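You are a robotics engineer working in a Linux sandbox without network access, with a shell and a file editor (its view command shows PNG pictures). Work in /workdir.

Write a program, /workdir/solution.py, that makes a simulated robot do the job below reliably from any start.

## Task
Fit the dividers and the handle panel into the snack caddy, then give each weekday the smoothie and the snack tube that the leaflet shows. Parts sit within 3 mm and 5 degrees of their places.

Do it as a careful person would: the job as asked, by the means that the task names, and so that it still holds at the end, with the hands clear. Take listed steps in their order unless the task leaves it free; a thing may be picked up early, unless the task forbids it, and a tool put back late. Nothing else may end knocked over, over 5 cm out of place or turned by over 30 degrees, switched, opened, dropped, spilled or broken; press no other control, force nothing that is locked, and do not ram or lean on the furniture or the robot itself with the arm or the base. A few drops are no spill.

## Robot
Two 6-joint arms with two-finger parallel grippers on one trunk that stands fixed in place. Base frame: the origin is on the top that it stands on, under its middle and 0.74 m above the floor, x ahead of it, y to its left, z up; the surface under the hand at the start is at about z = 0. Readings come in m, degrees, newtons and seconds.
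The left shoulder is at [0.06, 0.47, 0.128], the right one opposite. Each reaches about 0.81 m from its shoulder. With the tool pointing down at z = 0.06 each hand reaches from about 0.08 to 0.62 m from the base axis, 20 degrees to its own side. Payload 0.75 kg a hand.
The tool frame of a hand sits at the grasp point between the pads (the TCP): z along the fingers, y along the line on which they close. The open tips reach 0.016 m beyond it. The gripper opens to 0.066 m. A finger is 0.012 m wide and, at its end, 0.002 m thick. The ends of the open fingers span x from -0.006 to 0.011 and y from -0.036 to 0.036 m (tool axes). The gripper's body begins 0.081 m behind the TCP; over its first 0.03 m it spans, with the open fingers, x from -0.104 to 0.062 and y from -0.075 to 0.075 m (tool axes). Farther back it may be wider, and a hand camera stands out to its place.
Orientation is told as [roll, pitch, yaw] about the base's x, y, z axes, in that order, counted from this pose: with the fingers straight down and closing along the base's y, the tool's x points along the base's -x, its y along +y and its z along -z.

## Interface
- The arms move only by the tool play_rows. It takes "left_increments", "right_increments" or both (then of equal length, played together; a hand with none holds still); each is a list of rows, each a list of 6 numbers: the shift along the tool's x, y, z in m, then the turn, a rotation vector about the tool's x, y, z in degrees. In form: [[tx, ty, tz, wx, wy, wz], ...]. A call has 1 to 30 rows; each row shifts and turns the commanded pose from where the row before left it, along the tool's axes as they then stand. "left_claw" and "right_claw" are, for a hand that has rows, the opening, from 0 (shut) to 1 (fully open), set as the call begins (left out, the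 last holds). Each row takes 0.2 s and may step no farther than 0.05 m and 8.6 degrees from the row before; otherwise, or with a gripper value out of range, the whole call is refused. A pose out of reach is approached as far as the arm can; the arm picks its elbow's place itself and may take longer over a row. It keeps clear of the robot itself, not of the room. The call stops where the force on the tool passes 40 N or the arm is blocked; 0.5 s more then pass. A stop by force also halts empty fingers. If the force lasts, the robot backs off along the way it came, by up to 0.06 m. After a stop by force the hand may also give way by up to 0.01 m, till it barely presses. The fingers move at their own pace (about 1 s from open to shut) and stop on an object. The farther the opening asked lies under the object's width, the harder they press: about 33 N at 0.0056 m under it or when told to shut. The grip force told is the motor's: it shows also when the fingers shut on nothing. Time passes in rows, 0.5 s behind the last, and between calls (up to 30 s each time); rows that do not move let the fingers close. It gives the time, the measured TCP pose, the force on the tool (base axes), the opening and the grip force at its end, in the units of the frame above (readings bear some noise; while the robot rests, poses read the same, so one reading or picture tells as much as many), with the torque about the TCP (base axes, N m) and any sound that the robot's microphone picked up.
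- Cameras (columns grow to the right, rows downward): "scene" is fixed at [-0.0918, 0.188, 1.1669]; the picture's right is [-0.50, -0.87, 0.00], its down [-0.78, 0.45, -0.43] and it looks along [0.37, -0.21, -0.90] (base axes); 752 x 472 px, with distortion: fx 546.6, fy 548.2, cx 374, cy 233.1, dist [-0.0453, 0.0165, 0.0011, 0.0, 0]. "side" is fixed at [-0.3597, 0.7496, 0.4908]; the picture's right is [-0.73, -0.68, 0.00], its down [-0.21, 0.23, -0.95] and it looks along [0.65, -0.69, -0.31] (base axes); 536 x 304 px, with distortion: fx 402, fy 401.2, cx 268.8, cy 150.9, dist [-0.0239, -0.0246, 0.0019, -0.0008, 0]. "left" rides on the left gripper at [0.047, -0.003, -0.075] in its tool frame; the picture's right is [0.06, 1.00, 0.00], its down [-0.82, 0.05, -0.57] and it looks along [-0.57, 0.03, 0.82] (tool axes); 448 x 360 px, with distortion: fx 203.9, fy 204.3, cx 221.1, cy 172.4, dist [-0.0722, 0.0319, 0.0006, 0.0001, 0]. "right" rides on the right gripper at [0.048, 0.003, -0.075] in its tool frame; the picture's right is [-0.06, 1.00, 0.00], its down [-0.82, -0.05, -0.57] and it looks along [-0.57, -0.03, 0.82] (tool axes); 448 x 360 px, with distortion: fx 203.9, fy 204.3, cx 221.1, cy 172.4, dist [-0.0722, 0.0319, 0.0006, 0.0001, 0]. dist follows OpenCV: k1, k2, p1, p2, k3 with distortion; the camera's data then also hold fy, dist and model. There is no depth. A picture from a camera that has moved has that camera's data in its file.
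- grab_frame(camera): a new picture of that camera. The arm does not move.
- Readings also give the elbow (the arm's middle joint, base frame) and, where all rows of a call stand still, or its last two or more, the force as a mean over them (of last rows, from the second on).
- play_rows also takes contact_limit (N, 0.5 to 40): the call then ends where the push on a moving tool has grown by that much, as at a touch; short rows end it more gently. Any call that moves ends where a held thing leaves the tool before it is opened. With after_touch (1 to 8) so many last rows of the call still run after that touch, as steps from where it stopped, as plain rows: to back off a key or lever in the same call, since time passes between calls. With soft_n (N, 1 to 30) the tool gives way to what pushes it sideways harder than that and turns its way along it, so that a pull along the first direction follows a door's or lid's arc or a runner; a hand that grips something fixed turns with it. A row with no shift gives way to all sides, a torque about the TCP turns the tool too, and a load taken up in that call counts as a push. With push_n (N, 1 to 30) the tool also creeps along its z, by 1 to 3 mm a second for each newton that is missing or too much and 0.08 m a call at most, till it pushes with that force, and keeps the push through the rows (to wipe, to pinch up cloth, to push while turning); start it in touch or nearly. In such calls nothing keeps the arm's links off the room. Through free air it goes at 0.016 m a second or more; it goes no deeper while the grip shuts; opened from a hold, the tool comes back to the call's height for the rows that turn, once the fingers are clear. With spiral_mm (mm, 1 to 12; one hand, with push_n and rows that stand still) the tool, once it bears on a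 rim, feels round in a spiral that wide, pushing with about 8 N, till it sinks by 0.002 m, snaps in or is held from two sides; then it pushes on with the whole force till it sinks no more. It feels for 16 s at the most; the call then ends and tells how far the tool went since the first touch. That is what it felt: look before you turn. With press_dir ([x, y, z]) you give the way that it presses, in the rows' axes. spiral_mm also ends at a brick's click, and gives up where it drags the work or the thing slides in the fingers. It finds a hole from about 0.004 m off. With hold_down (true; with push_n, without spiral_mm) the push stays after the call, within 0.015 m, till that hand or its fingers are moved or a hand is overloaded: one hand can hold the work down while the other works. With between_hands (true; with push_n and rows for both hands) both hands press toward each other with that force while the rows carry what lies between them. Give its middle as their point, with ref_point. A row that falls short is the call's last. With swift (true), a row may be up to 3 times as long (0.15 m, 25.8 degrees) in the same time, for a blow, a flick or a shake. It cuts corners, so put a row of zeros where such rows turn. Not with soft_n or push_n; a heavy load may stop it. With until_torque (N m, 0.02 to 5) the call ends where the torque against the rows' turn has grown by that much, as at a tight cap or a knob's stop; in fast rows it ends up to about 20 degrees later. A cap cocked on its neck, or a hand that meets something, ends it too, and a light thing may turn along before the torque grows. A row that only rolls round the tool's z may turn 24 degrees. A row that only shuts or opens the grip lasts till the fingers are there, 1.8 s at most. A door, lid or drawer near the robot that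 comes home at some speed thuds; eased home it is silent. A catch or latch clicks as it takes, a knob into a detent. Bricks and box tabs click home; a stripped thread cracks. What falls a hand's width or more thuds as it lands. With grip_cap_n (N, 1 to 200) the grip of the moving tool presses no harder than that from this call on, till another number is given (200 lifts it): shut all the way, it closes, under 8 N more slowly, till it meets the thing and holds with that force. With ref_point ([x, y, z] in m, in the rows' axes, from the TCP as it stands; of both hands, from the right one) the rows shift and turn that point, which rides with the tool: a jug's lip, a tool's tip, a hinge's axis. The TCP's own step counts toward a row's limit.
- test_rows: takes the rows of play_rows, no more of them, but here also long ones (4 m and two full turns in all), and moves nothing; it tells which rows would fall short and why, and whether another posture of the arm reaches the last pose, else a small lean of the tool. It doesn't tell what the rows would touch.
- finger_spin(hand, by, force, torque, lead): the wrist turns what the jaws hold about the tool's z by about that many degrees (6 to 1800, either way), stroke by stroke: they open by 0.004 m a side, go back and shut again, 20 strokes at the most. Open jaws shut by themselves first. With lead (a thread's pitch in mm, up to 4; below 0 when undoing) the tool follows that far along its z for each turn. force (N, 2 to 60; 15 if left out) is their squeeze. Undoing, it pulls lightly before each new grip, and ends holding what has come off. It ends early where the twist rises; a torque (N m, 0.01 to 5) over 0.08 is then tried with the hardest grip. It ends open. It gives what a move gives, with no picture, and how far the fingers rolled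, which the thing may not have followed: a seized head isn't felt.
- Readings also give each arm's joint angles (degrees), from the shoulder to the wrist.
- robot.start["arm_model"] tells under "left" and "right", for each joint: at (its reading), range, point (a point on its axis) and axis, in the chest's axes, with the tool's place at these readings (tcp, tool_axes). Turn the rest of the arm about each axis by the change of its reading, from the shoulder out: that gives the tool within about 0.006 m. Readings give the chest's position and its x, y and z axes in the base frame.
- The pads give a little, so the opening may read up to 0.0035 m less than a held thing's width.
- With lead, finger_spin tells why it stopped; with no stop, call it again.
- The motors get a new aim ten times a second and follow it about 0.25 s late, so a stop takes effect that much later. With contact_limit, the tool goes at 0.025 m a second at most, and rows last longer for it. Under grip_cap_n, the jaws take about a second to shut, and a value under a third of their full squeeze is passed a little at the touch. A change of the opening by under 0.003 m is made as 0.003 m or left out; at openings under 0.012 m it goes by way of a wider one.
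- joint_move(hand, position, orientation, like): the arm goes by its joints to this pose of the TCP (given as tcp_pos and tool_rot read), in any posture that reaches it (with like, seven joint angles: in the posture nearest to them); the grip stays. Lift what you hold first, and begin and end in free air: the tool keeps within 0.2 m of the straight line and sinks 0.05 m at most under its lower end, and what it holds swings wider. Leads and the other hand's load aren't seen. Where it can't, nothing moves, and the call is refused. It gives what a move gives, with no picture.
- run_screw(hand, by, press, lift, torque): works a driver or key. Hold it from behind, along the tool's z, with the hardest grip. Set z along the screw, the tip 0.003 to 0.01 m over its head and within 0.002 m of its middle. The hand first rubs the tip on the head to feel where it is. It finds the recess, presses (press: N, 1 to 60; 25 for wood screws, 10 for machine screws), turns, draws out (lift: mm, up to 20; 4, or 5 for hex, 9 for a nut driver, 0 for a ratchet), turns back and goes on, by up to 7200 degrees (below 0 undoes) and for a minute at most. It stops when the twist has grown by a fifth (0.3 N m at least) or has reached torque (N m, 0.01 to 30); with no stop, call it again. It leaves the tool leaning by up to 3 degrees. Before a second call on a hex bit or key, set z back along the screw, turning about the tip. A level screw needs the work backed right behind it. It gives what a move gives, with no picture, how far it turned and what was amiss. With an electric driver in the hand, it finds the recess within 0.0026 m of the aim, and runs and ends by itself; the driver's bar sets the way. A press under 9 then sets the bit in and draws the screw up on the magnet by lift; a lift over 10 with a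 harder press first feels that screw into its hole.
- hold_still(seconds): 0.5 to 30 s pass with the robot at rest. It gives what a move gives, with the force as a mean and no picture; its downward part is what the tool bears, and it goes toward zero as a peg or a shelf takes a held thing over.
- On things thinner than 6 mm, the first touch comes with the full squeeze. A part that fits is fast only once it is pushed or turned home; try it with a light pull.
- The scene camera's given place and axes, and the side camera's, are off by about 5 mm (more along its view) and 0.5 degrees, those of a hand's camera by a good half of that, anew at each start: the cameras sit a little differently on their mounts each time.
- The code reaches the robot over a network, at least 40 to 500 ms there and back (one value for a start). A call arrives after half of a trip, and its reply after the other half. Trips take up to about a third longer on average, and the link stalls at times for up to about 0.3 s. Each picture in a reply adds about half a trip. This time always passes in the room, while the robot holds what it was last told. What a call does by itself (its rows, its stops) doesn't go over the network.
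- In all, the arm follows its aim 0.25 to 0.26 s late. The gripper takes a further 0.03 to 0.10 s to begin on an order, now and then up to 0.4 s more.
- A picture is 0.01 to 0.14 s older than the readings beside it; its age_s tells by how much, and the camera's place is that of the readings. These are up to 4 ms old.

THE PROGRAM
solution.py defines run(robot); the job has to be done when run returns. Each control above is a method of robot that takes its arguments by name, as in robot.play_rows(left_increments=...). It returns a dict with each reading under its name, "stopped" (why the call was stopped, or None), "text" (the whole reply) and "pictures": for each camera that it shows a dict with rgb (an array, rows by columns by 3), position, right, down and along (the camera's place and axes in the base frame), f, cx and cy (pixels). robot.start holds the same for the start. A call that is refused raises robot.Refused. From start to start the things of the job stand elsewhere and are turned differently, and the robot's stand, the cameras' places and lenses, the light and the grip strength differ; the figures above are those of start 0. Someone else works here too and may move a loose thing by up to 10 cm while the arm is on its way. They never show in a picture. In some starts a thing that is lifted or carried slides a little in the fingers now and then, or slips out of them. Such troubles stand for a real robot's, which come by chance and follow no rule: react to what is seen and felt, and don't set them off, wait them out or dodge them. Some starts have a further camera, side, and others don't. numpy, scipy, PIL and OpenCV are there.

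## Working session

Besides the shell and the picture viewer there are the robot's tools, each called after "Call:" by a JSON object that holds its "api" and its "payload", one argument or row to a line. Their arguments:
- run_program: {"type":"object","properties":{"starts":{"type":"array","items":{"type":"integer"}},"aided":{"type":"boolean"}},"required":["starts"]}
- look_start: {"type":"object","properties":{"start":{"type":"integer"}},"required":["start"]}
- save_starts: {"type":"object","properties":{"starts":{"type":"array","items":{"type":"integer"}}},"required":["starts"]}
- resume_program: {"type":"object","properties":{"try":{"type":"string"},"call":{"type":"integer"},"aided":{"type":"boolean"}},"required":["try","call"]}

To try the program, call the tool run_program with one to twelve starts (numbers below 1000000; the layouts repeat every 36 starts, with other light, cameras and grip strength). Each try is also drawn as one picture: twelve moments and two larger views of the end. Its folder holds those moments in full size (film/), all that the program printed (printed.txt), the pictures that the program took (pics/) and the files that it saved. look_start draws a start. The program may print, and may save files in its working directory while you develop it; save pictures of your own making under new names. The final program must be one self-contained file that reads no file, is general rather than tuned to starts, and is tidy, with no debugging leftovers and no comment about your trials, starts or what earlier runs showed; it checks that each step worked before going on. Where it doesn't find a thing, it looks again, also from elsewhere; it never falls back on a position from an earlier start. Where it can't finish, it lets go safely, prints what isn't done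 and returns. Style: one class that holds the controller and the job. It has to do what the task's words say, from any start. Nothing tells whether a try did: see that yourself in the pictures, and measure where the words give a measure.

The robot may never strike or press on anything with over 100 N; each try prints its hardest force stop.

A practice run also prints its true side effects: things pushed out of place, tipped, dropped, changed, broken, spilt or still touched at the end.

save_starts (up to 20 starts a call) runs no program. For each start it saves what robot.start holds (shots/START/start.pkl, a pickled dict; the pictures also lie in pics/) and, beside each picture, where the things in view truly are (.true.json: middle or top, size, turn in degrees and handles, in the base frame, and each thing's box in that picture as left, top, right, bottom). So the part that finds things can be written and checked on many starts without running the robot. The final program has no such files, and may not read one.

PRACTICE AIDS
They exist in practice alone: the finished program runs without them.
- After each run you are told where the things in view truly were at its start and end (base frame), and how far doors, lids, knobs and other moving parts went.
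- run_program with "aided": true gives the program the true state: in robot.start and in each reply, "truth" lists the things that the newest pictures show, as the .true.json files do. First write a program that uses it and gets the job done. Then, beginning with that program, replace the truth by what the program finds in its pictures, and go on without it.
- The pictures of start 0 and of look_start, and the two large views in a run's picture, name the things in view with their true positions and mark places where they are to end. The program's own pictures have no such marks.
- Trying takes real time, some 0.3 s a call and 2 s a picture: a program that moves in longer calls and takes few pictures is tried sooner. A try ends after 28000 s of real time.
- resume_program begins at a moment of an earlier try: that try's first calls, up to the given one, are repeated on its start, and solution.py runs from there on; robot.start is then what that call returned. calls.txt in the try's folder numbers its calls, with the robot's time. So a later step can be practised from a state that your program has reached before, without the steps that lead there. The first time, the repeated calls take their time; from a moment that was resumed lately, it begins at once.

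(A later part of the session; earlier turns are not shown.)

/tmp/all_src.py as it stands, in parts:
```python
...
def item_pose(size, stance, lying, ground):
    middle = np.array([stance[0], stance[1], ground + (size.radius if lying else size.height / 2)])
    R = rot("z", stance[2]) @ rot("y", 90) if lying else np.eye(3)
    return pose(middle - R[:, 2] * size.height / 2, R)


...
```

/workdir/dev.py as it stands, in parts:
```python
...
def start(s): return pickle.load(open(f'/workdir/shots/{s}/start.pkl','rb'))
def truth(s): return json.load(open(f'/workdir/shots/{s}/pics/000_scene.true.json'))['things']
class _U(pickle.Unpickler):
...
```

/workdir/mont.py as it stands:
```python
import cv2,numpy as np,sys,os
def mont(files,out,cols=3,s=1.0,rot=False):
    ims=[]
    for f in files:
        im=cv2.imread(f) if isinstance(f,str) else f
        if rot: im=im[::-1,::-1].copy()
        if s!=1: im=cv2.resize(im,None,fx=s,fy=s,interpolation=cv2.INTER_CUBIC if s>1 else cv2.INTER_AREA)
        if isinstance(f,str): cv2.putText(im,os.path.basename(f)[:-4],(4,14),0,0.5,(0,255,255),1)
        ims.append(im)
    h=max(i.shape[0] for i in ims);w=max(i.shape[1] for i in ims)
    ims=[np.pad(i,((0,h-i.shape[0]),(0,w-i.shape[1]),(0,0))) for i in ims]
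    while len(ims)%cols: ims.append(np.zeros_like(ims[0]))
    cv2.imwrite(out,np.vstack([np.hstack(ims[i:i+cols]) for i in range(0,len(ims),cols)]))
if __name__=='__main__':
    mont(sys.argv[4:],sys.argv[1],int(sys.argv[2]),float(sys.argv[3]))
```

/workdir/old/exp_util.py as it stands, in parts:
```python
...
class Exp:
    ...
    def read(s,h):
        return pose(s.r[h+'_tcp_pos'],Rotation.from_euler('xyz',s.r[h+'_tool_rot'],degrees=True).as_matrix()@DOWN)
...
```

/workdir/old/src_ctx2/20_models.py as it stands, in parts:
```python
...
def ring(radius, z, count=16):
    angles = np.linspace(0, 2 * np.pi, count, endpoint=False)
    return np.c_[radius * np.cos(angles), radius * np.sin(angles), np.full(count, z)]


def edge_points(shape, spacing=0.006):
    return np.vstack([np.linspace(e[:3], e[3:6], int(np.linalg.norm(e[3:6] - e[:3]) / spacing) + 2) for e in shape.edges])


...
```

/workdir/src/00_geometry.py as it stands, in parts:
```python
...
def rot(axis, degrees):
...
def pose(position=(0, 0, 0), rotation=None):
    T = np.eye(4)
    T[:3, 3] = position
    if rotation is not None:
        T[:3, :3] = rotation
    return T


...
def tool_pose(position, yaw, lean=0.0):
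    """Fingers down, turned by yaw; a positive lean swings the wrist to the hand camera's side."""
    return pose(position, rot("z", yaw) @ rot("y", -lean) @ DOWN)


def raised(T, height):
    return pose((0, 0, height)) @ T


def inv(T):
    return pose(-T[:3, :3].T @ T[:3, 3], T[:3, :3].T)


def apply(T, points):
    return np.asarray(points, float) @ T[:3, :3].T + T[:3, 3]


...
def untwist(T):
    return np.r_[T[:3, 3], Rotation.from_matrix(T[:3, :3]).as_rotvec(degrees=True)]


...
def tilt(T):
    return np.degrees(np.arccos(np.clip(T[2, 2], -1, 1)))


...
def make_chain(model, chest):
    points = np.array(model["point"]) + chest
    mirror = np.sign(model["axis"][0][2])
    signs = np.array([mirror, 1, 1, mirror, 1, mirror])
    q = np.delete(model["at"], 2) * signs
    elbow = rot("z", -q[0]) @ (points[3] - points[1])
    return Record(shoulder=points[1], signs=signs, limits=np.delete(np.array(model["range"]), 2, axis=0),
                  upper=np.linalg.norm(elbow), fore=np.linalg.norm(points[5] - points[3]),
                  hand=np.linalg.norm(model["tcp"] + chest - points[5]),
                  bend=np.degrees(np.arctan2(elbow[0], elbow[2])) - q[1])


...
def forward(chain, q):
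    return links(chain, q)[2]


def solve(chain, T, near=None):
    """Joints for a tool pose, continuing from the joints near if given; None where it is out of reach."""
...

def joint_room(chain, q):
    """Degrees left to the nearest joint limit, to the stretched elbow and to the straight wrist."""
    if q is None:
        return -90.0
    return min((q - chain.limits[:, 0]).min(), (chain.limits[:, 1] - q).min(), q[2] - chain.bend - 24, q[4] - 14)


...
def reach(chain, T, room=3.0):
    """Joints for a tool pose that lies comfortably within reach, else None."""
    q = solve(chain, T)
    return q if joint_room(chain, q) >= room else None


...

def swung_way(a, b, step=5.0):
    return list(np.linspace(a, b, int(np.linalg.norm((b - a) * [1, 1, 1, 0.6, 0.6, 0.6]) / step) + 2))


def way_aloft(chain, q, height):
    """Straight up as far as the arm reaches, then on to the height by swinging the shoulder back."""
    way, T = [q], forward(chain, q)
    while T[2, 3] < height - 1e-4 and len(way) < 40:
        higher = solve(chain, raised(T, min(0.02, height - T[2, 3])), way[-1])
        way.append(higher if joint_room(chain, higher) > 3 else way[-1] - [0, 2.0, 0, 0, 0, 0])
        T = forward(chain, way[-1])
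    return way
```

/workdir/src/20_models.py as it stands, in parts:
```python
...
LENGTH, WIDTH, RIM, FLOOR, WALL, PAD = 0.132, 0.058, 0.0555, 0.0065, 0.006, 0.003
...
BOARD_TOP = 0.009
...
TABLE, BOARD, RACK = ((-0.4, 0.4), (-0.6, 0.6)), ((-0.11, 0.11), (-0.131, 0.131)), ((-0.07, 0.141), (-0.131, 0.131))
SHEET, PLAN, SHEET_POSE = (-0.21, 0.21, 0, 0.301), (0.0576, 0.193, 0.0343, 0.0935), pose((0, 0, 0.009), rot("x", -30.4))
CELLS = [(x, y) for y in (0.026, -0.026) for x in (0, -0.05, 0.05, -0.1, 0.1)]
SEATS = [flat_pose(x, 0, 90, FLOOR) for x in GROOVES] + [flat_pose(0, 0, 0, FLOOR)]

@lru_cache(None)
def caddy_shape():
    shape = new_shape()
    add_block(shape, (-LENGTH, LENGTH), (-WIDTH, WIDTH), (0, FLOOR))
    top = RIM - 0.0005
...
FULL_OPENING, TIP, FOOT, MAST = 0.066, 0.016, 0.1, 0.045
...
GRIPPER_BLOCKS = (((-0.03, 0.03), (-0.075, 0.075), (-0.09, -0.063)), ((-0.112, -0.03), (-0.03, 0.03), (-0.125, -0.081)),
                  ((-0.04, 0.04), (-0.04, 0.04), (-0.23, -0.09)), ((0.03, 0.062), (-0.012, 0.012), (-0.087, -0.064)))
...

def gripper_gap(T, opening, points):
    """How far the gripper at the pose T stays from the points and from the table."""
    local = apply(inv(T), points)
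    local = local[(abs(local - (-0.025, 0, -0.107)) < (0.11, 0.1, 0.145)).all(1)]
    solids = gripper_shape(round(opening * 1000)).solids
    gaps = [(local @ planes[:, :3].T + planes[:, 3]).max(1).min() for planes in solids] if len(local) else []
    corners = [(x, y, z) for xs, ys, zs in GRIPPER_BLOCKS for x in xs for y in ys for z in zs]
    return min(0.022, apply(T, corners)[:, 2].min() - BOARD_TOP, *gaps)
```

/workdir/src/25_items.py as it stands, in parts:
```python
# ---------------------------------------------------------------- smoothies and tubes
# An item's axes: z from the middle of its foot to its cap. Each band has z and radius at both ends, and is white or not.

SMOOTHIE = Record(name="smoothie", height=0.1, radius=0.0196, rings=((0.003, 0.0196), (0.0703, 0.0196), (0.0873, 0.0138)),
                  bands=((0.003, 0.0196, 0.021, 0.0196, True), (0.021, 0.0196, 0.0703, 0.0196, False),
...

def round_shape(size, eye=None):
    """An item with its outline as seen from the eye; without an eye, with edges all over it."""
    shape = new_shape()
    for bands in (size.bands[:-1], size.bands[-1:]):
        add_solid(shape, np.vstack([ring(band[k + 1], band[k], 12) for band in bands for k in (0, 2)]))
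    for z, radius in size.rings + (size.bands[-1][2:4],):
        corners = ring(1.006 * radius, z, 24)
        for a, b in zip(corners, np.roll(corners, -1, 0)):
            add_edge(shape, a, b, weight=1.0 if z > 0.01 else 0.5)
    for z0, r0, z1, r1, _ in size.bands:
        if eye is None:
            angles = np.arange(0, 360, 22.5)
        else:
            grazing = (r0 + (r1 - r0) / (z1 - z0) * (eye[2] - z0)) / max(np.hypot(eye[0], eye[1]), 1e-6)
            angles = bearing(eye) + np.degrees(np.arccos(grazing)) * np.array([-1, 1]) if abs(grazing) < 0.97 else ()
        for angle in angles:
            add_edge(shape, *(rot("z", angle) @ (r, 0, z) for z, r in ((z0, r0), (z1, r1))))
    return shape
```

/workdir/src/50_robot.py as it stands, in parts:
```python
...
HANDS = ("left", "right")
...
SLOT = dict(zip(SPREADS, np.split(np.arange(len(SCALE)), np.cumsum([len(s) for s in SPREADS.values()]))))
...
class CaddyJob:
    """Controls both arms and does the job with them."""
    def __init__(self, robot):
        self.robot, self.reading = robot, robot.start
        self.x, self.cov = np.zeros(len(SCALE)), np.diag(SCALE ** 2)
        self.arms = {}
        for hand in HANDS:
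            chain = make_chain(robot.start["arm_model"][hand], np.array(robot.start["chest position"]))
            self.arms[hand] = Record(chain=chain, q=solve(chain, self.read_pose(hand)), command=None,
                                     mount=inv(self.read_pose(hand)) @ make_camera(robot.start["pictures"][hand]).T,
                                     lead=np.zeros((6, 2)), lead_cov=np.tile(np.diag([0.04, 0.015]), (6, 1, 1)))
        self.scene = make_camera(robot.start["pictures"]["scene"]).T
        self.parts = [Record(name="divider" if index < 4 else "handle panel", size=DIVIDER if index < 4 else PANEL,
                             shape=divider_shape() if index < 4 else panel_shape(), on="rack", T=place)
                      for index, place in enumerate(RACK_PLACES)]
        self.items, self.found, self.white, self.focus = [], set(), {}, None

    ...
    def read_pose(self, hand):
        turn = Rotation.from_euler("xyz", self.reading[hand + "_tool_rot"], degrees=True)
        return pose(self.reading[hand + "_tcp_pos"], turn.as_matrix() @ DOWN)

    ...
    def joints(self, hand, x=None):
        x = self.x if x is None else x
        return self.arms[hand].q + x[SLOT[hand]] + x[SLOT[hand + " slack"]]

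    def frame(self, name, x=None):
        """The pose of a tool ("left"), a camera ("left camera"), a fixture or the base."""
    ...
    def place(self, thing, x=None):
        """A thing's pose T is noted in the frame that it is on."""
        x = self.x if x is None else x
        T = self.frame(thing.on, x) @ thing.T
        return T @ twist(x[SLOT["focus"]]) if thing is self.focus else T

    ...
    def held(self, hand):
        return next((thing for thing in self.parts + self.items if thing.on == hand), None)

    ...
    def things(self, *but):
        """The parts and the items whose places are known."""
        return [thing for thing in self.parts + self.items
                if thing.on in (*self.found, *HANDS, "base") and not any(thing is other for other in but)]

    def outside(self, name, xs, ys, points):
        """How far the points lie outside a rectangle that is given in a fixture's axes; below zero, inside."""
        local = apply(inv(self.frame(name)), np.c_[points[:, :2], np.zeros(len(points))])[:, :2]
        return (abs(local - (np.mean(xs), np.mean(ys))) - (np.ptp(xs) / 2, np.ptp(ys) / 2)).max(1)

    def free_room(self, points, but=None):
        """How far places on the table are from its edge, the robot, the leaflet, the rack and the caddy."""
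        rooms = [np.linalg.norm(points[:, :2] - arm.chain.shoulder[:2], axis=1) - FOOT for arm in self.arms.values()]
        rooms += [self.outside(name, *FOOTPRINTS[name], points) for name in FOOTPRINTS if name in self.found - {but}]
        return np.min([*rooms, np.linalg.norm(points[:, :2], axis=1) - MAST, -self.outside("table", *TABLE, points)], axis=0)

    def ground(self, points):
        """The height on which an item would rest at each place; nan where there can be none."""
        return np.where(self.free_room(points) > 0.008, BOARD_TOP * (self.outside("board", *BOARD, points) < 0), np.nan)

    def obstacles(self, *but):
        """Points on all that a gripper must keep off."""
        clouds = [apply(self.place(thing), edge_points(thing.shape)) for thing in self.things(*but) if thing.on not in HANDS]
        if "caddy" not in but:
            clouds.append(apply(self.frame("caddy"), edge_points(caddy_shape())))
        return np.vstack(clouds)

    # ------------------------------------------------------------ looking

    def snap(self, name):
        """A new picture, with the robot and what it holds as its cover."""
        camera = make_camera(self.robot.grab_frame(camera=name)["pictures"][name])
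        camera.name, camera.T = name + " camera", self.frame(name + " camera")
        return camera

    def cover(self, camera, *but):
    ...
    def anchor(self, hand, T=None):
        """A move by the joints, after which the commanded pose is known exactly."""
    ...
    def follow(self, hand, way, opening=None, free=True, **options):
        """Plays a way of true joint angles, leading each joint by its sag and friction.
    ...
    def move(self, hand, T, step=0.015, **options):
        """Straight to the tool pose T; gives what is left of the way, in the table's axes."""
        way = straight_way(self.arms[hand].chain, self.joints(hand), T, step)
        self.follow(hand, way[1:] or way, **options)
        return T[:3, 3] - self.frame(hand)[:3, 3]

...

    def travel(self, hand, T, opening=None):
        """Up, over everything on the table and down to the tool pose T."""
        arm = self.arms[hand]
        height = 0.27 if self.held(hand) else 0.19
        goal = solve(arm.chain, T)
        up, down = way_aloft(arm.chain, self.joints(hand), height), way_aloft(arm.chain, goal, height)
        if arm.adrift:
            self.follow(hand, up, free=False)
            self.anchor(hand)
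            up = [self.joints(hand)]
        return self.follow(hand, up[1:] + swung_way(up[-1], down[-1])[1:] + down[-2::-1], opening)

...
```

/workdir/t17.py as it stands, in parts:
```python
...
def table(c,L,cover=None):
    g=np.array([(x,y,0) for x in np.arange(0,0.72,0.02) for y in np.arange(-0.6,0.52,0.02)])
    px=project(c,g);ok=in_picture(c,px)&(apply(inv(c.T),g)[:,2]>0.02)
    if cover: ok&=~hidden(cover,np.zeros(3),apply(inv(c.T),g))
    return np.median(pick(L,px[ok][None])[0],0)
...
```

View /workdir/runs/011_start13/film.png

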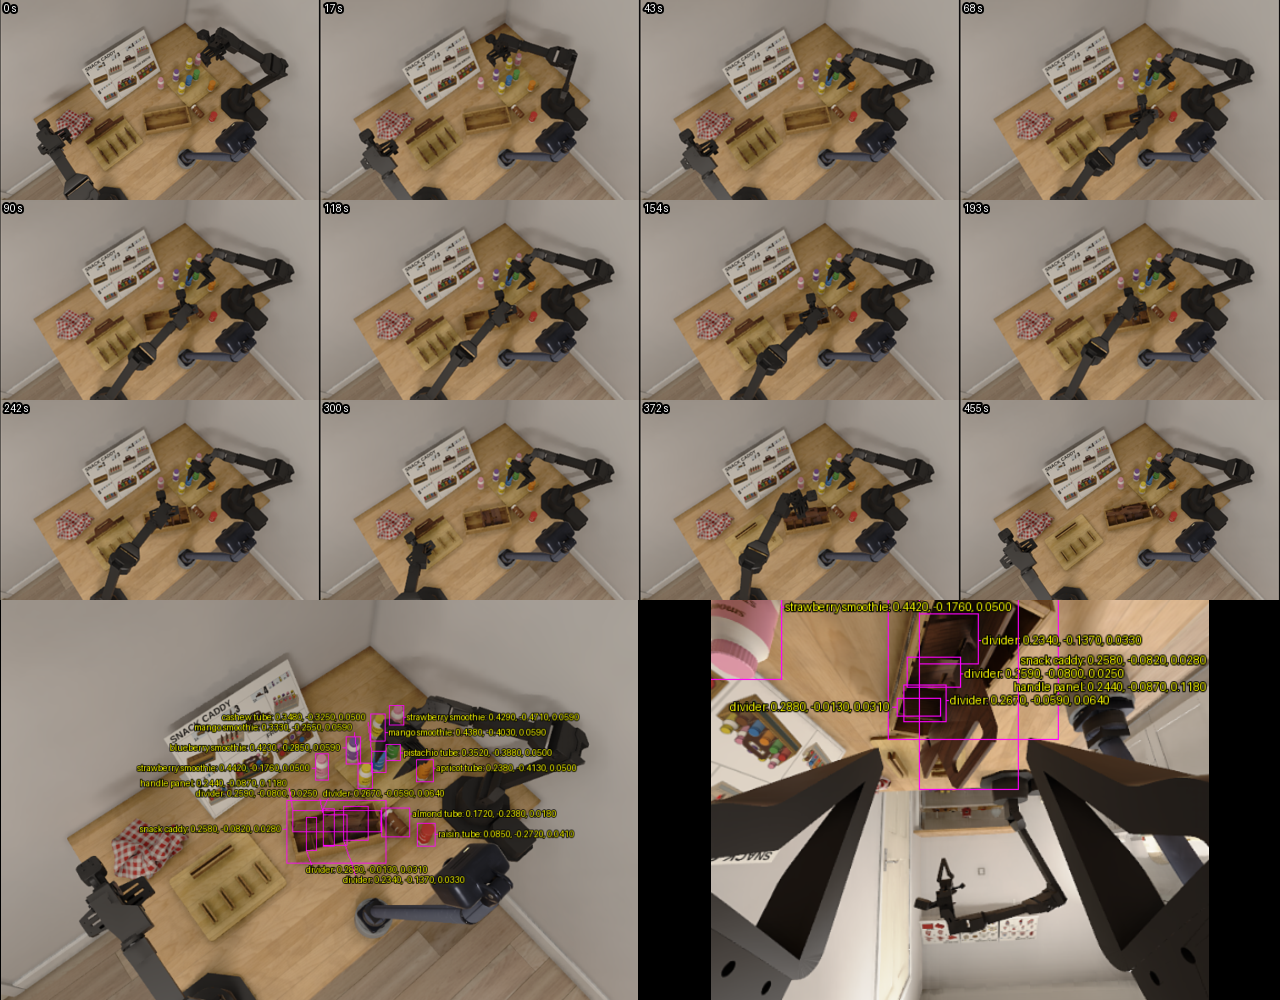

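```bash
cd /workdir; cp -r src old/src_ctx3; python3 - <<'E'
import re
def sub(f,a,b,n=1):
    s=open(f).read(); assert a in s,(f,a); open(f,'w').write(s.replace(a,b) if n==0 else s.replace(a,b,n))
g='src/00_geometry.py'
sub(g,'''    return Record(shoulder=points[1], signs=signs, limits=np.delete(np.array(model["range"]), 2, axis=0),
''','''    return Record(shoulder=points[1], signs=signs, limits=np.delete(np.array(model["range"]), 2, axis=0), wall=-1.0,
''')
sub(g,'''def joint_room(chain, q):
    """Degrees left to the nearest joint limit, to the stretched elbow and to the straight wrist."""
    if q is None:
        return -90.0
    return min((q - chain.limits[:, 0]).min(), (chain.limits[:, 1] - q).min(), q[2] - chain.bend - 24, q[4] - 14)
''','''def wall_room(chain, q):
    """Degrees that the shoulder can swing till the elbow's housing meets the wall on the right."""
    sideways = (rot("z", q[0]) @ rot("y", q[1]))[1]
    return np.degrees((chain.shoulder[1] + 0.31 * sideways[2] - abs(sideways[:2]) @ (0.03, 0.045) - chain.wall) / 0.31)


def off_the_wall(chain, q):
    while q is not None and wall_room(chain, q) < 3.1 and q[1] < 0:
        q = q + (0, 0.5, -0.5, 0, 0, 0)
    return q


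def joint_room(chain, q):
    """Degrees left to the nearest joint limit, to the stretched elbow, to the straight wrist and to the wall."""
    if q is None:
        return -90.0
    return min((q - chain.limits[:, 0]).min(), (chain.limits[:, 1] - q).min(), q[2] - chain.bend - 24, q[4] - 14,
               wall_room(chain, q))
''')
sub(g,'''        higher = solve(chain, raised(T, min(0.02, height - T[2, 3])), way[-1])
        way.append(higher if joint_room(chain, higher) > 3 else way[-1] - [0, 2.0, 0, 0, 0, 0])
''','''        higher = off_the_wall(chain, solve(chain, raised(T, min(0.02, height - T[2, 3])), way[-1]))
        way.append(higher if joint_room(chain, higher) > 3 else off_the_wall(chain, way[-1] - (0, 2.0, 0, 0, 0, 0)))
''')
sub(g,'''        T = forward(chain, way[-1])
    return way
''','''        T = forward(chain, way[-1])
    return way


def swung_way(chain, stops, height):
    """From one set of joint angles to the next, with the tool never under the height."""
    way = []
    for a, b in zip(stops, stops[1:]):
        way += list(np.linspace(a, b, int(np.linalg.norm((b - a) * (1, 1, 1, 0.6, 0.6, 0.6)) / 5) + 2))[1:]
    return [way_aloft(chain, off_the_wall(chain, q), height)[-1] for q in way]
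''')
sub(g,'''def swung_way(a, b, step=5.0):
    return list(np.linspace(a, b, int(np.linalg.norm((b - a) * [1, 1, 1, 0.6, 0.6, 0.6]) / step) + 2))


''','')
m='src/20_models.py'
s=open(m).read(); i=s.index('def gripper_gap')
s=s[:i]+'''def gripper_gap(T, opening, obstacles):
    """How far the gripper at the pose T stays from the obstacles' points, from their two walls and from the table."""
    local = (obstacles.points - T[:3, 3]) @ T[:3, :3]
    local = local[(abs(local - (-0.025, 0, -0.107)) < (0.11, 0.1, 0.145)).all(1)]
    solids = gripper_shape(round(opening * 1000)).solids
    gaps = [(local @ planes[:, :3].T + planes[:, 3]).max(1).min() for planes in solids] if len(local) else []
    x, y, z = apply(T, GRIPPER_CORNERS).T
    return min(0.022, obstacles.far_wall - x.max(), y.min() - obstacles.right_wall, z.min() - BOARD_TOP, *gaps)
'''
s=s.replace('''

@lru_cache(None)
def gripper_shape(''','''GRIPPER_CORNERS = np.array([(x, y, z) for xs, ys, zs in GRIPPER_BLOCKS for x in xs for y in ys for z in zs])


@lru_cache(None)
def gripper_shape(''')
open(m,'w').write(s)

it='src/25_items.py'
s=open(it).read(); i=s.index('SMOOTHIE = '); k=s.index('def round_shape')
s=s[:i]+'''# It is gripped by its top or by its body: the height of the pads' middle, and the width there.

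SMOOTHIE = Record(height=0.1, radius=0.0196, top=(0.096, 0.0276), body=(0.058, 0.0392),
                  rings=((0.003, 0.0196), (0.0703, 0.0196), (0.0873, 0.0138)),
                  bands=((0.003, 0.0196, 0.021, 0.0196, True), (0.021, 0.0196, 0.0703, 0.0196, False),
                         (0.0703, 0.0196, 0.0873, 0.0136, True), (0.0873, 0.0138, 0.0998, 0.0139, False)))
TUBE = Record(height=0.082, radius=0.0182, top=(0.076, 0.0368), body=(0.054, 0.036), rings=((0.002, 0.018),),
              bands=((0.002, 0.018, 0.012, 0.018, True), (0.012, 0.018, 0.072, 0.018, False),
                     (0.072, 0.0184, 0.0818, 0.0184, False)))
TOP_LEANS, BODY_LEANS = (0, 10, 20, 30), (42, 52, 70, 90, 115)


def item_grips(size, lying):
    """Ways to hold an item: its lean against the item's axis, the width held and the tool's pose in the item's axes."""
    grips = []
    for lean in {sign * lean for lean in (BODY_LEANS if lying else TOP_LEANS + BODY_LEANS[:2]) for sign in (-1, 1)}:
        height, width = size.top if abs(lean) in TOP_LEANS else size.body
        for spin in (180 * (lean < 0),) if lying else range(0, 360, 15):
            grips.append(Record(lean=lean, width=width, T=tool_pose((0, 0, height), spin, lean) @ pose((-0.0025, 0, -0.007))))
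    return grips


'''+s[k:]
s=s.replace("and is white or not.\n\n# It is","and is white or not.\n# It is")
open(it,'w').write(s)

r='src/50_robot.py'
s=open(r).read(); i=s.index('    def obstacles'); k=s.index('    # ------------------------------------------------------------ looking')
s=s[:i]+'''    def obstacles(self, *but):
        """All that a gripper must keep off: points on the things and on the robot, and the walls."""
        clouds = [apply(self.place(thing), edge_points(thing.shape)) for thing in self.things(*but) if thing.on not in HANDS]
        sheet = [(x, -0.008, z) for x in np.linspace(*SHEET[:2], 29) for z in np.linspace(*SHEET[2:], 21)]
        for name, points in (("caddy", edge_points(caddy_shape())), ("leaflet", apply(SHEET_POSE, sheet))):
            if name in self.found and name not in but:
                clouds.append(apply(self.frame(name), points))
        for z in np.arange(0, 0.45, 0.02):
            clouds.append(ring(MAST if z < 0.03 else 0.03, z))
            clouds += [ring(FOOT if z < 0.03 else 0.06, z, 24) + arm.chain.shoulder * (1, 1, 0) for arm in self.arms.values()]
        x, y, _ = self.x[SLOT["table"]]
        return Record(points=np.vstack(clouds), far_wall=x + TABLE[0][1] - 0.006, right_wall=y + TABLE[1][0] + 0.006)

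'''+s[k:]
i=s.index('    def travel(')
s=s[:i]+'''    def trace(self, hand, poses, **options):
        """Through tool poses that lie close together, in touch with something."""
        way = [self.joints(hand)]
        for T in poses:
            q = solve(self.arms[hand].chain, T, way[-1])
            way.append(way[-1] if q is None else q)
        return self.follow(hand, way[1:], free=False, **options)

    def travel(self, hand, T, opening=None):
        """Up, over everything on the table and down to the tool pose T."""
        arm, obstacles = self.arms[hand], self.obstacles()
        height = 0.27 if self.held(hand) else 0.19
        down = way_aloft(arm.chain, solve(arm.chain, T), height)[::-1]
        for _ in range(2):
            up = way_aloft(arm.chain, self.joints(hand), height)
            if arm.adrift:
                self.follow(hand, up, free=False)
                self.anchor(hand)
                up = [self.joints(hand)]
            swing = swung_way(arm.chain, [up[-1], down[0]], height)
            gaps = [gripper_gap(forward(arm.chain, q), FULL_OPENING, obstacles) for q in (up[-1], *swing)]
            if min(gaps) < min(0.012, gaps[0], gaps[-1]):
                middle = solve(arm.chain, self.park_pose(hand))[:5]
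                swing = swung_way(arm.chain, [up[-1], np.r_[middle, up[-1][5]], np.r_[middle, down[0][5]], down[0]], height)
            if not self.follow(hand, up[1:] + swing + down[1:], opening) or not arm.adrift:
                break
        return not arm.adrift

    def park_pose(self, hand):
        shoulder = self.arms[hand].chain.shoulder
        return tool_pose((shoulder[0] + 0.24, shoulder[1], 0.3), 0, 10)

    def park(self, hand):
        if abs(untwist(inv(self.park_pose(hand)) @ self.frame(hand)) * np.repeat((1000, 2), 3)).max() > 20:
            self.travel(hand, self.park_pose(hand))
'''
s=s.replace("q=solve(chain, self.read_pose(hand)), command=None,","q=solve(chain, self.read_pose(hand)), command=None, adrift=True,")
open(r,'w').write(s)
E
cat > src/70_filling.py <<'E'

    # ------------------------------------------------------------ planning the items' moves

    def stand(self, item, T, cell=False):
        """A pose in which an item may rest, with the best hold there for each hand and lean."""
        lying, obstacles, holds = tilt(T) > 45, self.obstacles(item), {}
        near = np.linalg.norm(obstacles.points[:, :2] - T[:2, 3], axis=1) < 0.3
        obstacles.points = obstacles.points[near]
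        for grip in item_grips(item.size, lying):
            if cell and abs(grip.lean) not in TOP_LEANS:
                continue
            tool, opening = T @ grip.T, grip.width + (0.005 if cell else 0.017)
            for hand, arm in self.arms.items():
                q = reach(arm.chain, tool, 4)
                if q is None or reach(arm.chain, raised(tool, 0.06 if cell else 0.03)) is None:
                    continue
                gap = gripper_gap(tool, opening, obstacles)
                worth = (min(gap * 1000, 10) + 0.15 * min(joint_room(arm.chain, q), 20) - 0.005 * abs(q[5]) - 0.02 * abs(q[3])
                         - 0.04 * (180 - tilt(tool)))
                if gap > (0.001 if cell else 0.003) and worth > getattr(holds.get((hand, grip.lean)), "worth", -99):
                    holds[hand, grip.lean] = Record(hand=hand, grip=grip, opening=opening, worth=worth, gap=gap)
        return Record(T=T, cell=cell, holds=holds)

    def cell_pose(self, item):
        return self.frame("caddy") @ pose((*item.cell, FLOOR))

    def spare_poses(self, item):
        """Free and even places where an item can be put down on its way, upright or lying."""
        grid = np.array([(x, y, 0) for x in np.arange(0.05, 0.55, 0.015) for y in np.arange(-0.5, 0.5, 0.015)])
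        room = np.minimum(self.free_room(grid), abs(self.outside("board", *BOARD, grid)) + 0.008)
        for other in self.things(item):
            for end in apply(self.place(other), [(0, 0, 0), (0, 0, other.size.height / 2), (0, 0, other.size.height)]):
                room = np.minimum(room, np.linalg.norm(grid[:, :2] - end[:2], axis=1) - 0.025)
        poses = []
        for lying, needed in ((False, 0.05), (True, 0.065)):
            free, spots = grid[room > needed], []
            for spot in free[np.argsort(np.linalg.norm(free[:, :2] - self.arms["right"].chain.shoulder[:2] - (0.27, 0.15), axis=1))]:
                if len(spots) < 8 and all(np.linalg.norm(spot - other) > 0.09 for other in spots):
                    spots.append(spot)
            poses += [item_pose(item.size, (*spot[:2], heading), lying, self.ground(spot[None])[0])
                      for spot in spots for heading in (range(0, 360, 60) if lying else (0,))]
        return poses

    def next_move(self, item, most):
        """The first of the fewest moves, up to most, that bring an item into its cell: hold to pick, hold to put, goal."""
        def moves(start, goal):
            return [(hold, goal.holds[key], goal) for key, hold in start.holds.items() if key in goal.holds]

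        here, goals, spare = self.stand(item, self.place(item)), [self.stand(item, self.cell_pose(item), True)], None
        for count in range(1, most + 1):
            found = [move for goal in goals for move in moves(here, goal)]
            if found:
                return max(found, key=lambda move: min(move[0].worth, move[1].worth) + 0.3 * (move[0].worth + move[1].worth))
            if count < most:
                spare = spare or [self.stand(item, T) for T in self.spare_poses(item)]
                goals = [stand for stand in spare if any(moves(stand, goal) for goal in goals)]
        return None
E
cat > t27.py <<'E'
# kinematic dry run of the filling on true layouts
from dev import *
import dev
PLANK=dict(zip([(x,0.026) for x in (-.1,-.05,0,.05,.1)],['strawberry smoothie','mango smoothie','blueberry smoothie','strawberry smoothie','mango smoothie']))
PLANK.update(zip([(x,-0.026) for x in (-.1,-.05,0,.05,.1)],['raisin tube','pistachio tube','apricot tube','cashew tube','almond tube']))
def truejob(s):
    j=CaddyJob.__new__(CaddyJob);j.__dict__.update(dev._U(open(f'/tmp/job{s}.pkl','rb')).load());tr=truth(s)
    for a in j.arms.values(): a.chain.wall=j.x[SLOT['table']][1]-0.6
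    cad=[t for t in tr if 'caddy' in t['name']][0];j.x[SLOT['caddy']]=(*cad['centre'][:2],cad['yaw'])
    if s==14: j.x[SLOT['board']]=(0.333,-0.348,0)
    old=j.items;j.items=[];j.focus=None;used=set()
    for cell in CELLS:
        n=PLANK[cell];size=SMOOTHIE if 'smoo' in n else TUBE
        k,t=next((k,t) for k,t in enumerate(tr) if t['name']==n and k not in used);used.add(k)
        ly=t['tilt']>45;c=t['centre']
        T=item_pose(size,(c[0],c[1],t['yaw']-90),ly,c[2]-(size.radius if ly else size.height/2))
        j.items.append(Record(name=n,size=size,shape=round_shape(size),on='base',T=T,cell=cell))
    return j
if __name__=='__main__':
  for s in map(int,sys.argv[1:]):
    j=truejob(s);t0=time.time()
    for p,seat in zip(j.parts,SEATS): p.on,p.T='caddy',seat
    out=[]
    for n in range(30):
        todo=[i for i in j.items if i.on!='caddy']
        if not todo: break
        it,mv=next(((i,m) for most in (1,2,3,4) for i in todo for m in [j.next_move(i,most)] if m),(None,None))
        if not mv: out.append('STUCK '+str([i.name[:3] for i in todo]));break
        a,b,g=mv
        out.append('%s%s%d:%.0f/%.0f%s'%(it.name[:3],'' if a.hand=='right' else 'L',a.grip.lean,a.gap*1e3,b.gap*1e3,'' if g.cell else '>%s(%.2f,%.2f)'%('ly' if tilt(g.T)>45 else 'up',*g.T[:2,3])))
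        it.on,it.T=('caddy',pose((*it.cell,FLOOR))) if g.cell else ('base',g.T)
    print(s,'%.0fs'%(time.time()-t0),' '.join(out),flush=True)
E
(python3 t27.py $(seq 0 2 35) > /tmp/a.txt 2>&1 & python3 t27.py $(seq 1 2 35) > /tmp/b.txt 2>&1; wait); cat /tmp/a.txt /tmp/b.txt | sort -n
```

```text
0 9s blu-10:22/11 man-10:14/10 str-10:16/10 man0:22/11 apr-30:22/14 pis20:22/3 cas-30:20/4 alm20:22/9 rai-52:22/18>up(0.33,-0.41) rai0:22/13 str-90:19/22>ly(0.38,-0.41) str-42:6/22>up(0.26,-0.26) str0:22/11
1 12s blu20:22/15 man10:22/9 str10:22/10 man0:22/13 pis10:18/5 cas10:20/5 rai20:22/1 alm0:22/5 str90:22/22>ly(0.14,-0.26) str52:9/22>up(0.33,-0.32) str10:22/9 STUCK ['apr']
2 2s blu0:22/5 man0:22/8 str10:22/5 str0:22/11 man10:22/10 apr20:18/13 pis20:17/3 cas-30:22/4 rai20:22/9 alm20:22/9
3 5s man0:22/10 str10:22/11 str0:22/15 man0:22/11 apr-30:13/14 pis0:22/2 cas0:22/2 rai0:22/6 alm10:22/7 blu-52:19/13>up(0.17,-0.32) blu-20:22/10
4 4s blu0:21/5 man0:22/8 str0:22/8 man0:22/11 apr20:22/13 pis30:22/4 cas20:22/3 rai-20:22/14 alm20:22/9 str-52:22/13>up(0.17,-0.32) str-20:22/13
5 6s blu-10:14/11 man20:22/10 str10:22/9 man0:22/11 apr-20:22/3 pis-30:22/4 cas0:22/2 rai0:16/17 alm10:22/1 str-90:16/22>ly(0.38,-0.41) str-42:6/22>up(0.33,-0.32) str0:22/11
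6 14s blu-10:19/11 man10:22/9 str10:22/9 man0:22/11 pis10:22/5 cas-10:22/11 rai-10:22/10 alm-20:11/8 str-90:12/22>ly(0.38,-0.41) str-42:6/11>up(0.33,-0.32) str0:22/11 STUCK ['apr']
7 7s man0:22/10 str0:14/10 str0:22/11 man0:22/11 apr20:22/13 pis30:22/4 cas-30:22/4 rai30:22/9 alm20:22/9 STUCK ['blu']
8 7s man0:22/10 str20:22/3 man-20:22/12 apr-20:22/15 pis20:14/3 cas-30:19/4 rai0:22/13 alm10:22/4 blu0:22/22>up(0.23,-0.17) bluL30:22/9 str-52:22/13>up(0.17,-0.32) str-20:22/13
9 4s blu-10:16/11 man-10:22/10 str-10:22/10 man10:22/20 apr-20:22/15 pis10:10/3 cas-30:22/4 rai-10:22/15 alm0:22/6 str52:7/22>up(0.33,-0.32) str0:22/12
10 19s man0:22/10 str0:22/10 apr-20:11/15 pis20:22/3 cas-30:13/4 rai-20:22/13 alm0:22/18 blu-115:22/22>ly(0.38,-0.41) blu-42:6/19>up(0.33,-0.32) blu-10:22/10 str-90:14/22>ly(0.38,-0.41) str-42:6/19>up(0.33,-0.32) str0:22/11 STUCK ['man']
11 3s blu-10:22/11 man-10:21/10 str-10:22/10 str0:22/11 man0:22/11 apr-20:10/15 pis20:22/3 cas-30:22/4 rai20:22/9 alm-20:22/8
12 6s blu-10:16/11 man-10:22/10 str-10:16/10 man0:22/18 apr-20:14/15 pis0:22/2 cas0:22/2 rai-10:22/11 alm-20:22/8 str-90:20/22>ly(0.38,-0.41) str-42:6/22>up(0.26,-0.26) str-10:22/13
13 4s blu-10:22/11 man-10:22/10 str-10:22/10 str0:20/22 man10:22/22 apr-20:22/15 pis10:15/3 cas0:22/2 rai20:22/9 alm-52:19/18>up(0.33,-0.41) alm10:22/4
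14 7s blu-10:11/11 man0:22/8 str-10:16/10 man0:22/11 apr20:22/13 pis30:11/4 cas30:21/4 rai-10:22/12 alm20:22/9 str-90:22/22>ly(0.38,-0.41) str-42:6/22>up(0.33,-0.32) str0:22/11
15 2s blu10:22/9 man0:22/8 str-10:22/10 str10:22/16 man0:22/11 apr-20:22/15 pis-30:21/4 cas30:22/4 rai-30:22/2 alm20:22/9
16 7s blu20:22/15 man10:22/9 str10:12/9 str0:22/11 man0:22/11 pis0:11/6 cas0:22/6 rai0:22/6 alm0:22/5 STUCK ['apr']
17 8s blu20:10/15 man10:22/9 str10:22/9 str0:22/11 man0:22/11 pis0:22/6 cas0:22/6 rai0:22/6 alm-10:22/7 STUCK ['apr']
18 12s blu10:22/9 man10:22/9 str20:22/10 man0:22/11 pis10:22/5 cas0:22/6 rai-10:13/10 alm0:22/6 str-90:22/22>ly(0.38,-0.41) str-42:6/22>up(0.17,-0.36) str-20:22/12 STUCK ['apr']
19 4s man0:21/10 str0:22/10 str20:22/13 man0:22/11 apr-20:22/15 pis-30:11/4 cas10:22/3 rai10:22/4 alm20:20/9 blu-52:22/13>up(0.17,-0.32) blu-10:22/10
20 6s blu20:22/15 man10:22/9 str20:21/10 man0:22/11 apr-10:22/5 pis0:22/2 cas0:22/2 rai0:22/13 alm-10:22/7 str90:22/22>ly(0.28,-0.41) str52:18/22>up(0.33,-0.32) str0:22/11
21 2s blu0:22/5 man10:22/5 str0:22/8 str20:16/13 man0:22/11 apr20:21/13 pis-30:22/4 cas20:22/3 rai-20:22/8 alm20:22/9
22 21s blu-10:22/11 man-10:21/10 str-10:22/10 pis-10:17/11 cas-10:22/11 alm0:22/17 man-42:10/22>up(0.33,-0.32) man0:22/15 str-90:22/22>ly(0.38,-0.41) str-42:6/22>up(0.33,-0.32) str10:22/22 STUCK ['apr', 'rai']
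23 6s blu-10:14/11 man-10:22/10 str0:22/11 man10:22/22 apr-20:13/15 pis20:22/3 cas-30:22/4 rai20:22/9 alm-20:22/8 str90:22/22>ly(0.28,-0.41) str52:18/22>up(0.33,-0.32) str0:22/8
24 4s blu-10:22/11 man-10:22/10 str-10:16/10 str0:22/22 man20:22/14 apr-20:11/15 cas0:22/2 rai-10:22/16 alm20:22/2 pis-52:6/18>up(0.33,-0.41) pis10:22/3
25 6s blu-10:17/11 man10:22/9 str20:20/10 man0:22/11 apr20:13/13 pis0:16/2 cas-30:22/4 rai0:22/13 alm-10:22/7 str-90:20/22>ly(0.38,-0.41) str-42:6/22>up(0.26,-0.26) str0:22/11
26 17s blu-10:13/11 man-10:22/10 str20:22/10 str20:22/11 pis10:14/5 cas-10:22/11 alm0:22/17 rai-20:22/11>up(0.23,-0.17) raiL30:21/9 man-90:22/22>ly(0.55,-0.32) man-42:14/22>up(0.33,-0.32) man0:22/11 STUCK ['apr']
27 10s blu-10:16/11 man10:22/9 str20:22/10 apr-20:22/15 pis0:16/2 cas-30:17/4 rai0:11/13 alm0:22/17 str-90:13/22>ly(0.38,-0.41) str-42:6/18>up(0.33,-0.32) str0:22/11 man90:22/22>ly(0.28,-0.41) man52:18/22>up(0.33,-0.32) man0:22/11
28 2s blu-10:16/11 man-10:20/10 str-10:16/10 str0:22/11 man0:22/11 apr20:10/13 pis10:10/3 cas10:22/3 rai20:22/9 alm20:22/9
29 12s blu20:22/15 man10:22/9 str20:22/10 man0:22/11 pis10:22/5 cas0:22/6 rai-10:13/10 alm0:22/6 str-90:9/22>ly(0.38,-0.41) str-42:6/22>up(0.26,-0.26) str0:22/11 STUCK ['apr']
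30 4s blu-10:11/11 man10:22/9 str20:22/10 man0:22/11 apr-20:13/15 pis0:22/2 cas-30:13/4 rai-20:22/14 alm10:22/7 str-52:22/13>up(0.17,-0.32) str-20:22/12
31 2s blu10:19/9 man-10:22/10 str10:18/5 str0:22/11 man20:22/13 apr-20:22/15 pis10:22/3 cas-30:22/4 rai30:13/9 alm10:22/4
32 11s blu-10:14/11 man-10:21/10 str-10:14/10 apr-30:22/14 pis-30:22/4 cas0:22/2 rai-10:22/11 alm10:22/11 str-90:22/22>ly(0.38,-0.41) str-42:6/22>up(0.33,-0.32) str0:22/15 man90:22/22>ly(0.28,-0.41) man52:18/22>up(0.33,-0.32) man10:22/16
33 4s blu-10:22/11 man-10:19/10 str-10:22/10 man0:22/22 apr-20:22/15 pis0:22/2 cas10:22/3 rai-10:22/10 alm20:20/9 str-52:22/12>up(0.17,-0.32) str-20:22/12
34 6s blu-10:22/11 man10:21/5 str-10:11/10 man0:22/13 apr-30:15/14 pis0:22/2 cas10:22/3 rai20:22/5 alm20:22/9 str-90:22/22>ly(0.38,-0.41) str-42:6/22>up(0.33,-0.32) str20:22/12
35 5s blu0:15/5 man0:22/8 str0:22/8 man0:22/11 apr20:22/13 pis20:19/3 cas10:22/3 rai0:22/13 alm20:22/9 str-52:22/13>up(0.18,-0.32) str-20:22/15
```

```bash
cd /workdir; cat > t28.py <<'E'
from t27 import *
def why(s,name):
    j=truejob(s)
    for p,seat in zip(j.parts,SEATS): p.on,p.T='caddy',seat
    for i in j.items:
        if tilt(i.T)<45: i.on,i.T='caddy',pose((*i.cell,FLOOR))
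    it=next(i for i in j.items if i.name[:3]==name and i.on=='base');ob=j.obstacles(it);ch=j.arms['right'].chain
    print(s,name,it.T[:3,3],it.T[:3,2],'leaflet',j.x[SLOT['leaflet']],'wall',ch.wall)
    for lean in (-115,-90,-70,-52,52,70,90,115):
        row=[]
        for roll in (-15,0,15):
            T=it.T@tool_pose((0,0,it.size.body[0]),180*(lean<0)+roll,lean)@pose((-0.0025,0,-0.007));q=solve(ch,T)
            row.append('%4.0f/%3.0f/%3.0f'%(joint_room(ch,q),gripper_gap(T,it.size.body[1]+0.017,ob)*1e3,gripper_gap(T,it.size.body[1]+0.009,ob)*1e3))
        print('  ',lean,*row,sep='  ')
why(7,'blu');why(10,'man');why(22,'rai');why(22,'apr')
for s in (1,6,16,17,18,26,29):
    j=truejob(s)
    for p,seat in zip(j.parts,SEATS): p.on,p.T='caddy',seat
    for i in j.items:
        if i.name[:3]!='apr': i.on,i.T='caddy',pose((*i.cell,FLOOR))
    it=next(i for i in j.items if i.name[:3]=='apr')
    print(s,[(d,{k[1]:round(h.gap*1e3) for k,h in j.stand(it,raised(j.cell_pose(it),d/1000),True).holds.items() if k[0]=='right'}) for d in (0,6,12,18,24)])
E
python3 t28.py
```

```text
7 blu [ 0.462 -0.203  0.019] [0.087 0.996 0.   ] leaflet [  0.477  -0.051 -91.225] wall -0.6497911981378248
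    -115    15/ -9/ -5    34/-11/-11    32/-13/-13
    -90    30/-12/-12    31/-12/-12    18/-12/-12
    -70    24/-13/-13    12/-11/-11   -90/-13/-13
    -52     2/-13/-13   -90/-13/-13   -90/-17/-17
    52    -1/-13/-13   -90/-15/-15   -90/-18/-18
    70    25/-13/-13    10/-10/-10   -90/-15/-15
    90    37/-12/-12    30/-12/-12    16/-12/-12
    115    15/ -9/ -5    34/-11/-11    32/-13/-13
10 man [ 0.464 -0.311  0.019] [ 1.    -0.017  0.   ] leaflet [  0.502  -0.045 -93.244] wall -0.6512832008150898
    -115    31/ -8/ -7    18/  2/  5     4/ 12/ 14
    -90    25/-13/-13    15/-12/-12     1/  2/  2
    -70    12/-34/-34    12/-13/-13     2/  2/  2
    -52   -90/ -6/ -6   -90/  9/  9    -7/  4/  4
    52   -90/  1/  1   -90/  9/  9   -13/  1/  1
    70    10/-34/-34    19/-11/-11    24/  2/  2
    90    32/-14/-14    34/-12/-12    31/  2/  2
    115    31/-13/-13    18/  2/  5     9/ 12/ 14
22 rai [ 0.112 -0.311  0.018] [0.999 0.035 0.   ] leaflet [  0.518  -0.065 -86.855] wall -0.6495756923000002
    -115    20/ -2/ -1     9/ -7/ -6     0/ -7/ -6
    -90    19/ -1/  1    11/ -5/ -3     7/ -5/ -7
    -70    25/ -0/  3    20/ -4/ -1     4/ -6/ -7
    -52    31/ -0/  3    16/ -4/ -1    -3/ -8/ -7
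    52    32/ -0/  0    28/ -4/ -1    26/ -8/ -7
    70    26/ -0/  3    21/ -4/ -1    19/ -5/ -7
    90    19/ -1/  1    12/ -5/ -2     8/ -5/ -7
    115    19/ -2/ -1     9/ -7/ -5    -0/ -6/ -6
22 apr [ 0.197 -0.366  0.018] [-0.97   0.242  0.   ] leaflet [  0.518  -0.065 -86.855] wall -0.6495756923000002
    -115    19/ -2/ -1    18/ -6/ -4    21/ -6/ -7
    -90     1/-12/-12     4/ -6/ -5    13/ -4/ -6
    -70    -8/-18/-18     2/ -6/ -5    14/ -5/ -5
    -52     8/-12/-12    13/ -6/ -6    22/ -8/ -9
    52     9/ -9/ -9    14/ -6/ -6    22/-10/ -9
    70    -7/-15/-15     3/ -6/ -6    14/ -5/ -5
    90    -1/-12/-12     3/ -6/ -5    12/ -4/ -6
    115     3/ -2/ -1    17/ -5/ -4    21/ -6/ -7
1 [(0, {}), (6, {}), (12, {}), (18, {}), (24, {})]
6 [(0, {}), (6, {}), (12, {0: 2}), (18, {0: 4}), (24, {0: 6})]
16 [(0, {}), (6, {}), (12, {0: 2}), (18, {0: 4}), (24, {0: 6})]
17 [(0, {}), (6, {}), (12, {0: 2}), (18, {0: 4}), (24, {0: 6})]
18 [(0, {}), (6, {}), (12, {}), (18, {}), (24, {})]
26 [(0, {}), (6, {}), (12, {0: 2}), (18, {0: 4}), (24, {0: 6})]
29 [(0, {}), (6, {}), (12, {}), (18, {0: 3}), (24, {})]
```

```bash
cd /workdir; ls runs/011_start7/pics | head -30 | tr '\n' ' '; ls runs/011_start7 | grep -c '^s'; python3 - <<'E'
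from dev import *
import dev,glob
ims=[]
for run in ('011_start7','011_start10','011_start2','011_start13','009_start0','010_start5'):
    fs=sorted(glob.glob(f'runs/{run}/s0*.pkl'))
    got=set()
    for f in fs[14:40]:
        d=dev._U(open(f,'rb')).load()
        if d['name']=='right' and 'r' not in got and int(f[-7:-4])>18: got.add('r');ims.append(d['pic']['rgb'][:230,:,::-1])
print(len(ims))
ims+= [ims[0]*0]*(6-len(ims))
cv2.imwrite('v/a.png',np.vstack([np.hstack(ims[:3]),np.hstack(ims[3:6])]))
E
```

```text
000_left.json 000_left.png 000_right.json 000_right.png 000_scene.json 000_scene.png 000_side.json 000_side.png 003_left.json 003_left.png 007_right.json 007_right.png 008_scene.json 008_scene.png 009_scene.json 009_scene.png 012_right.json 012_right.png 015_right.json 015_right.png 017_right.json 017_right.png 020_right.json 020_right.png 022_right.json 022_right.png 025_right.json 025_right.png 027_right.json 027_right.png 77
4
```

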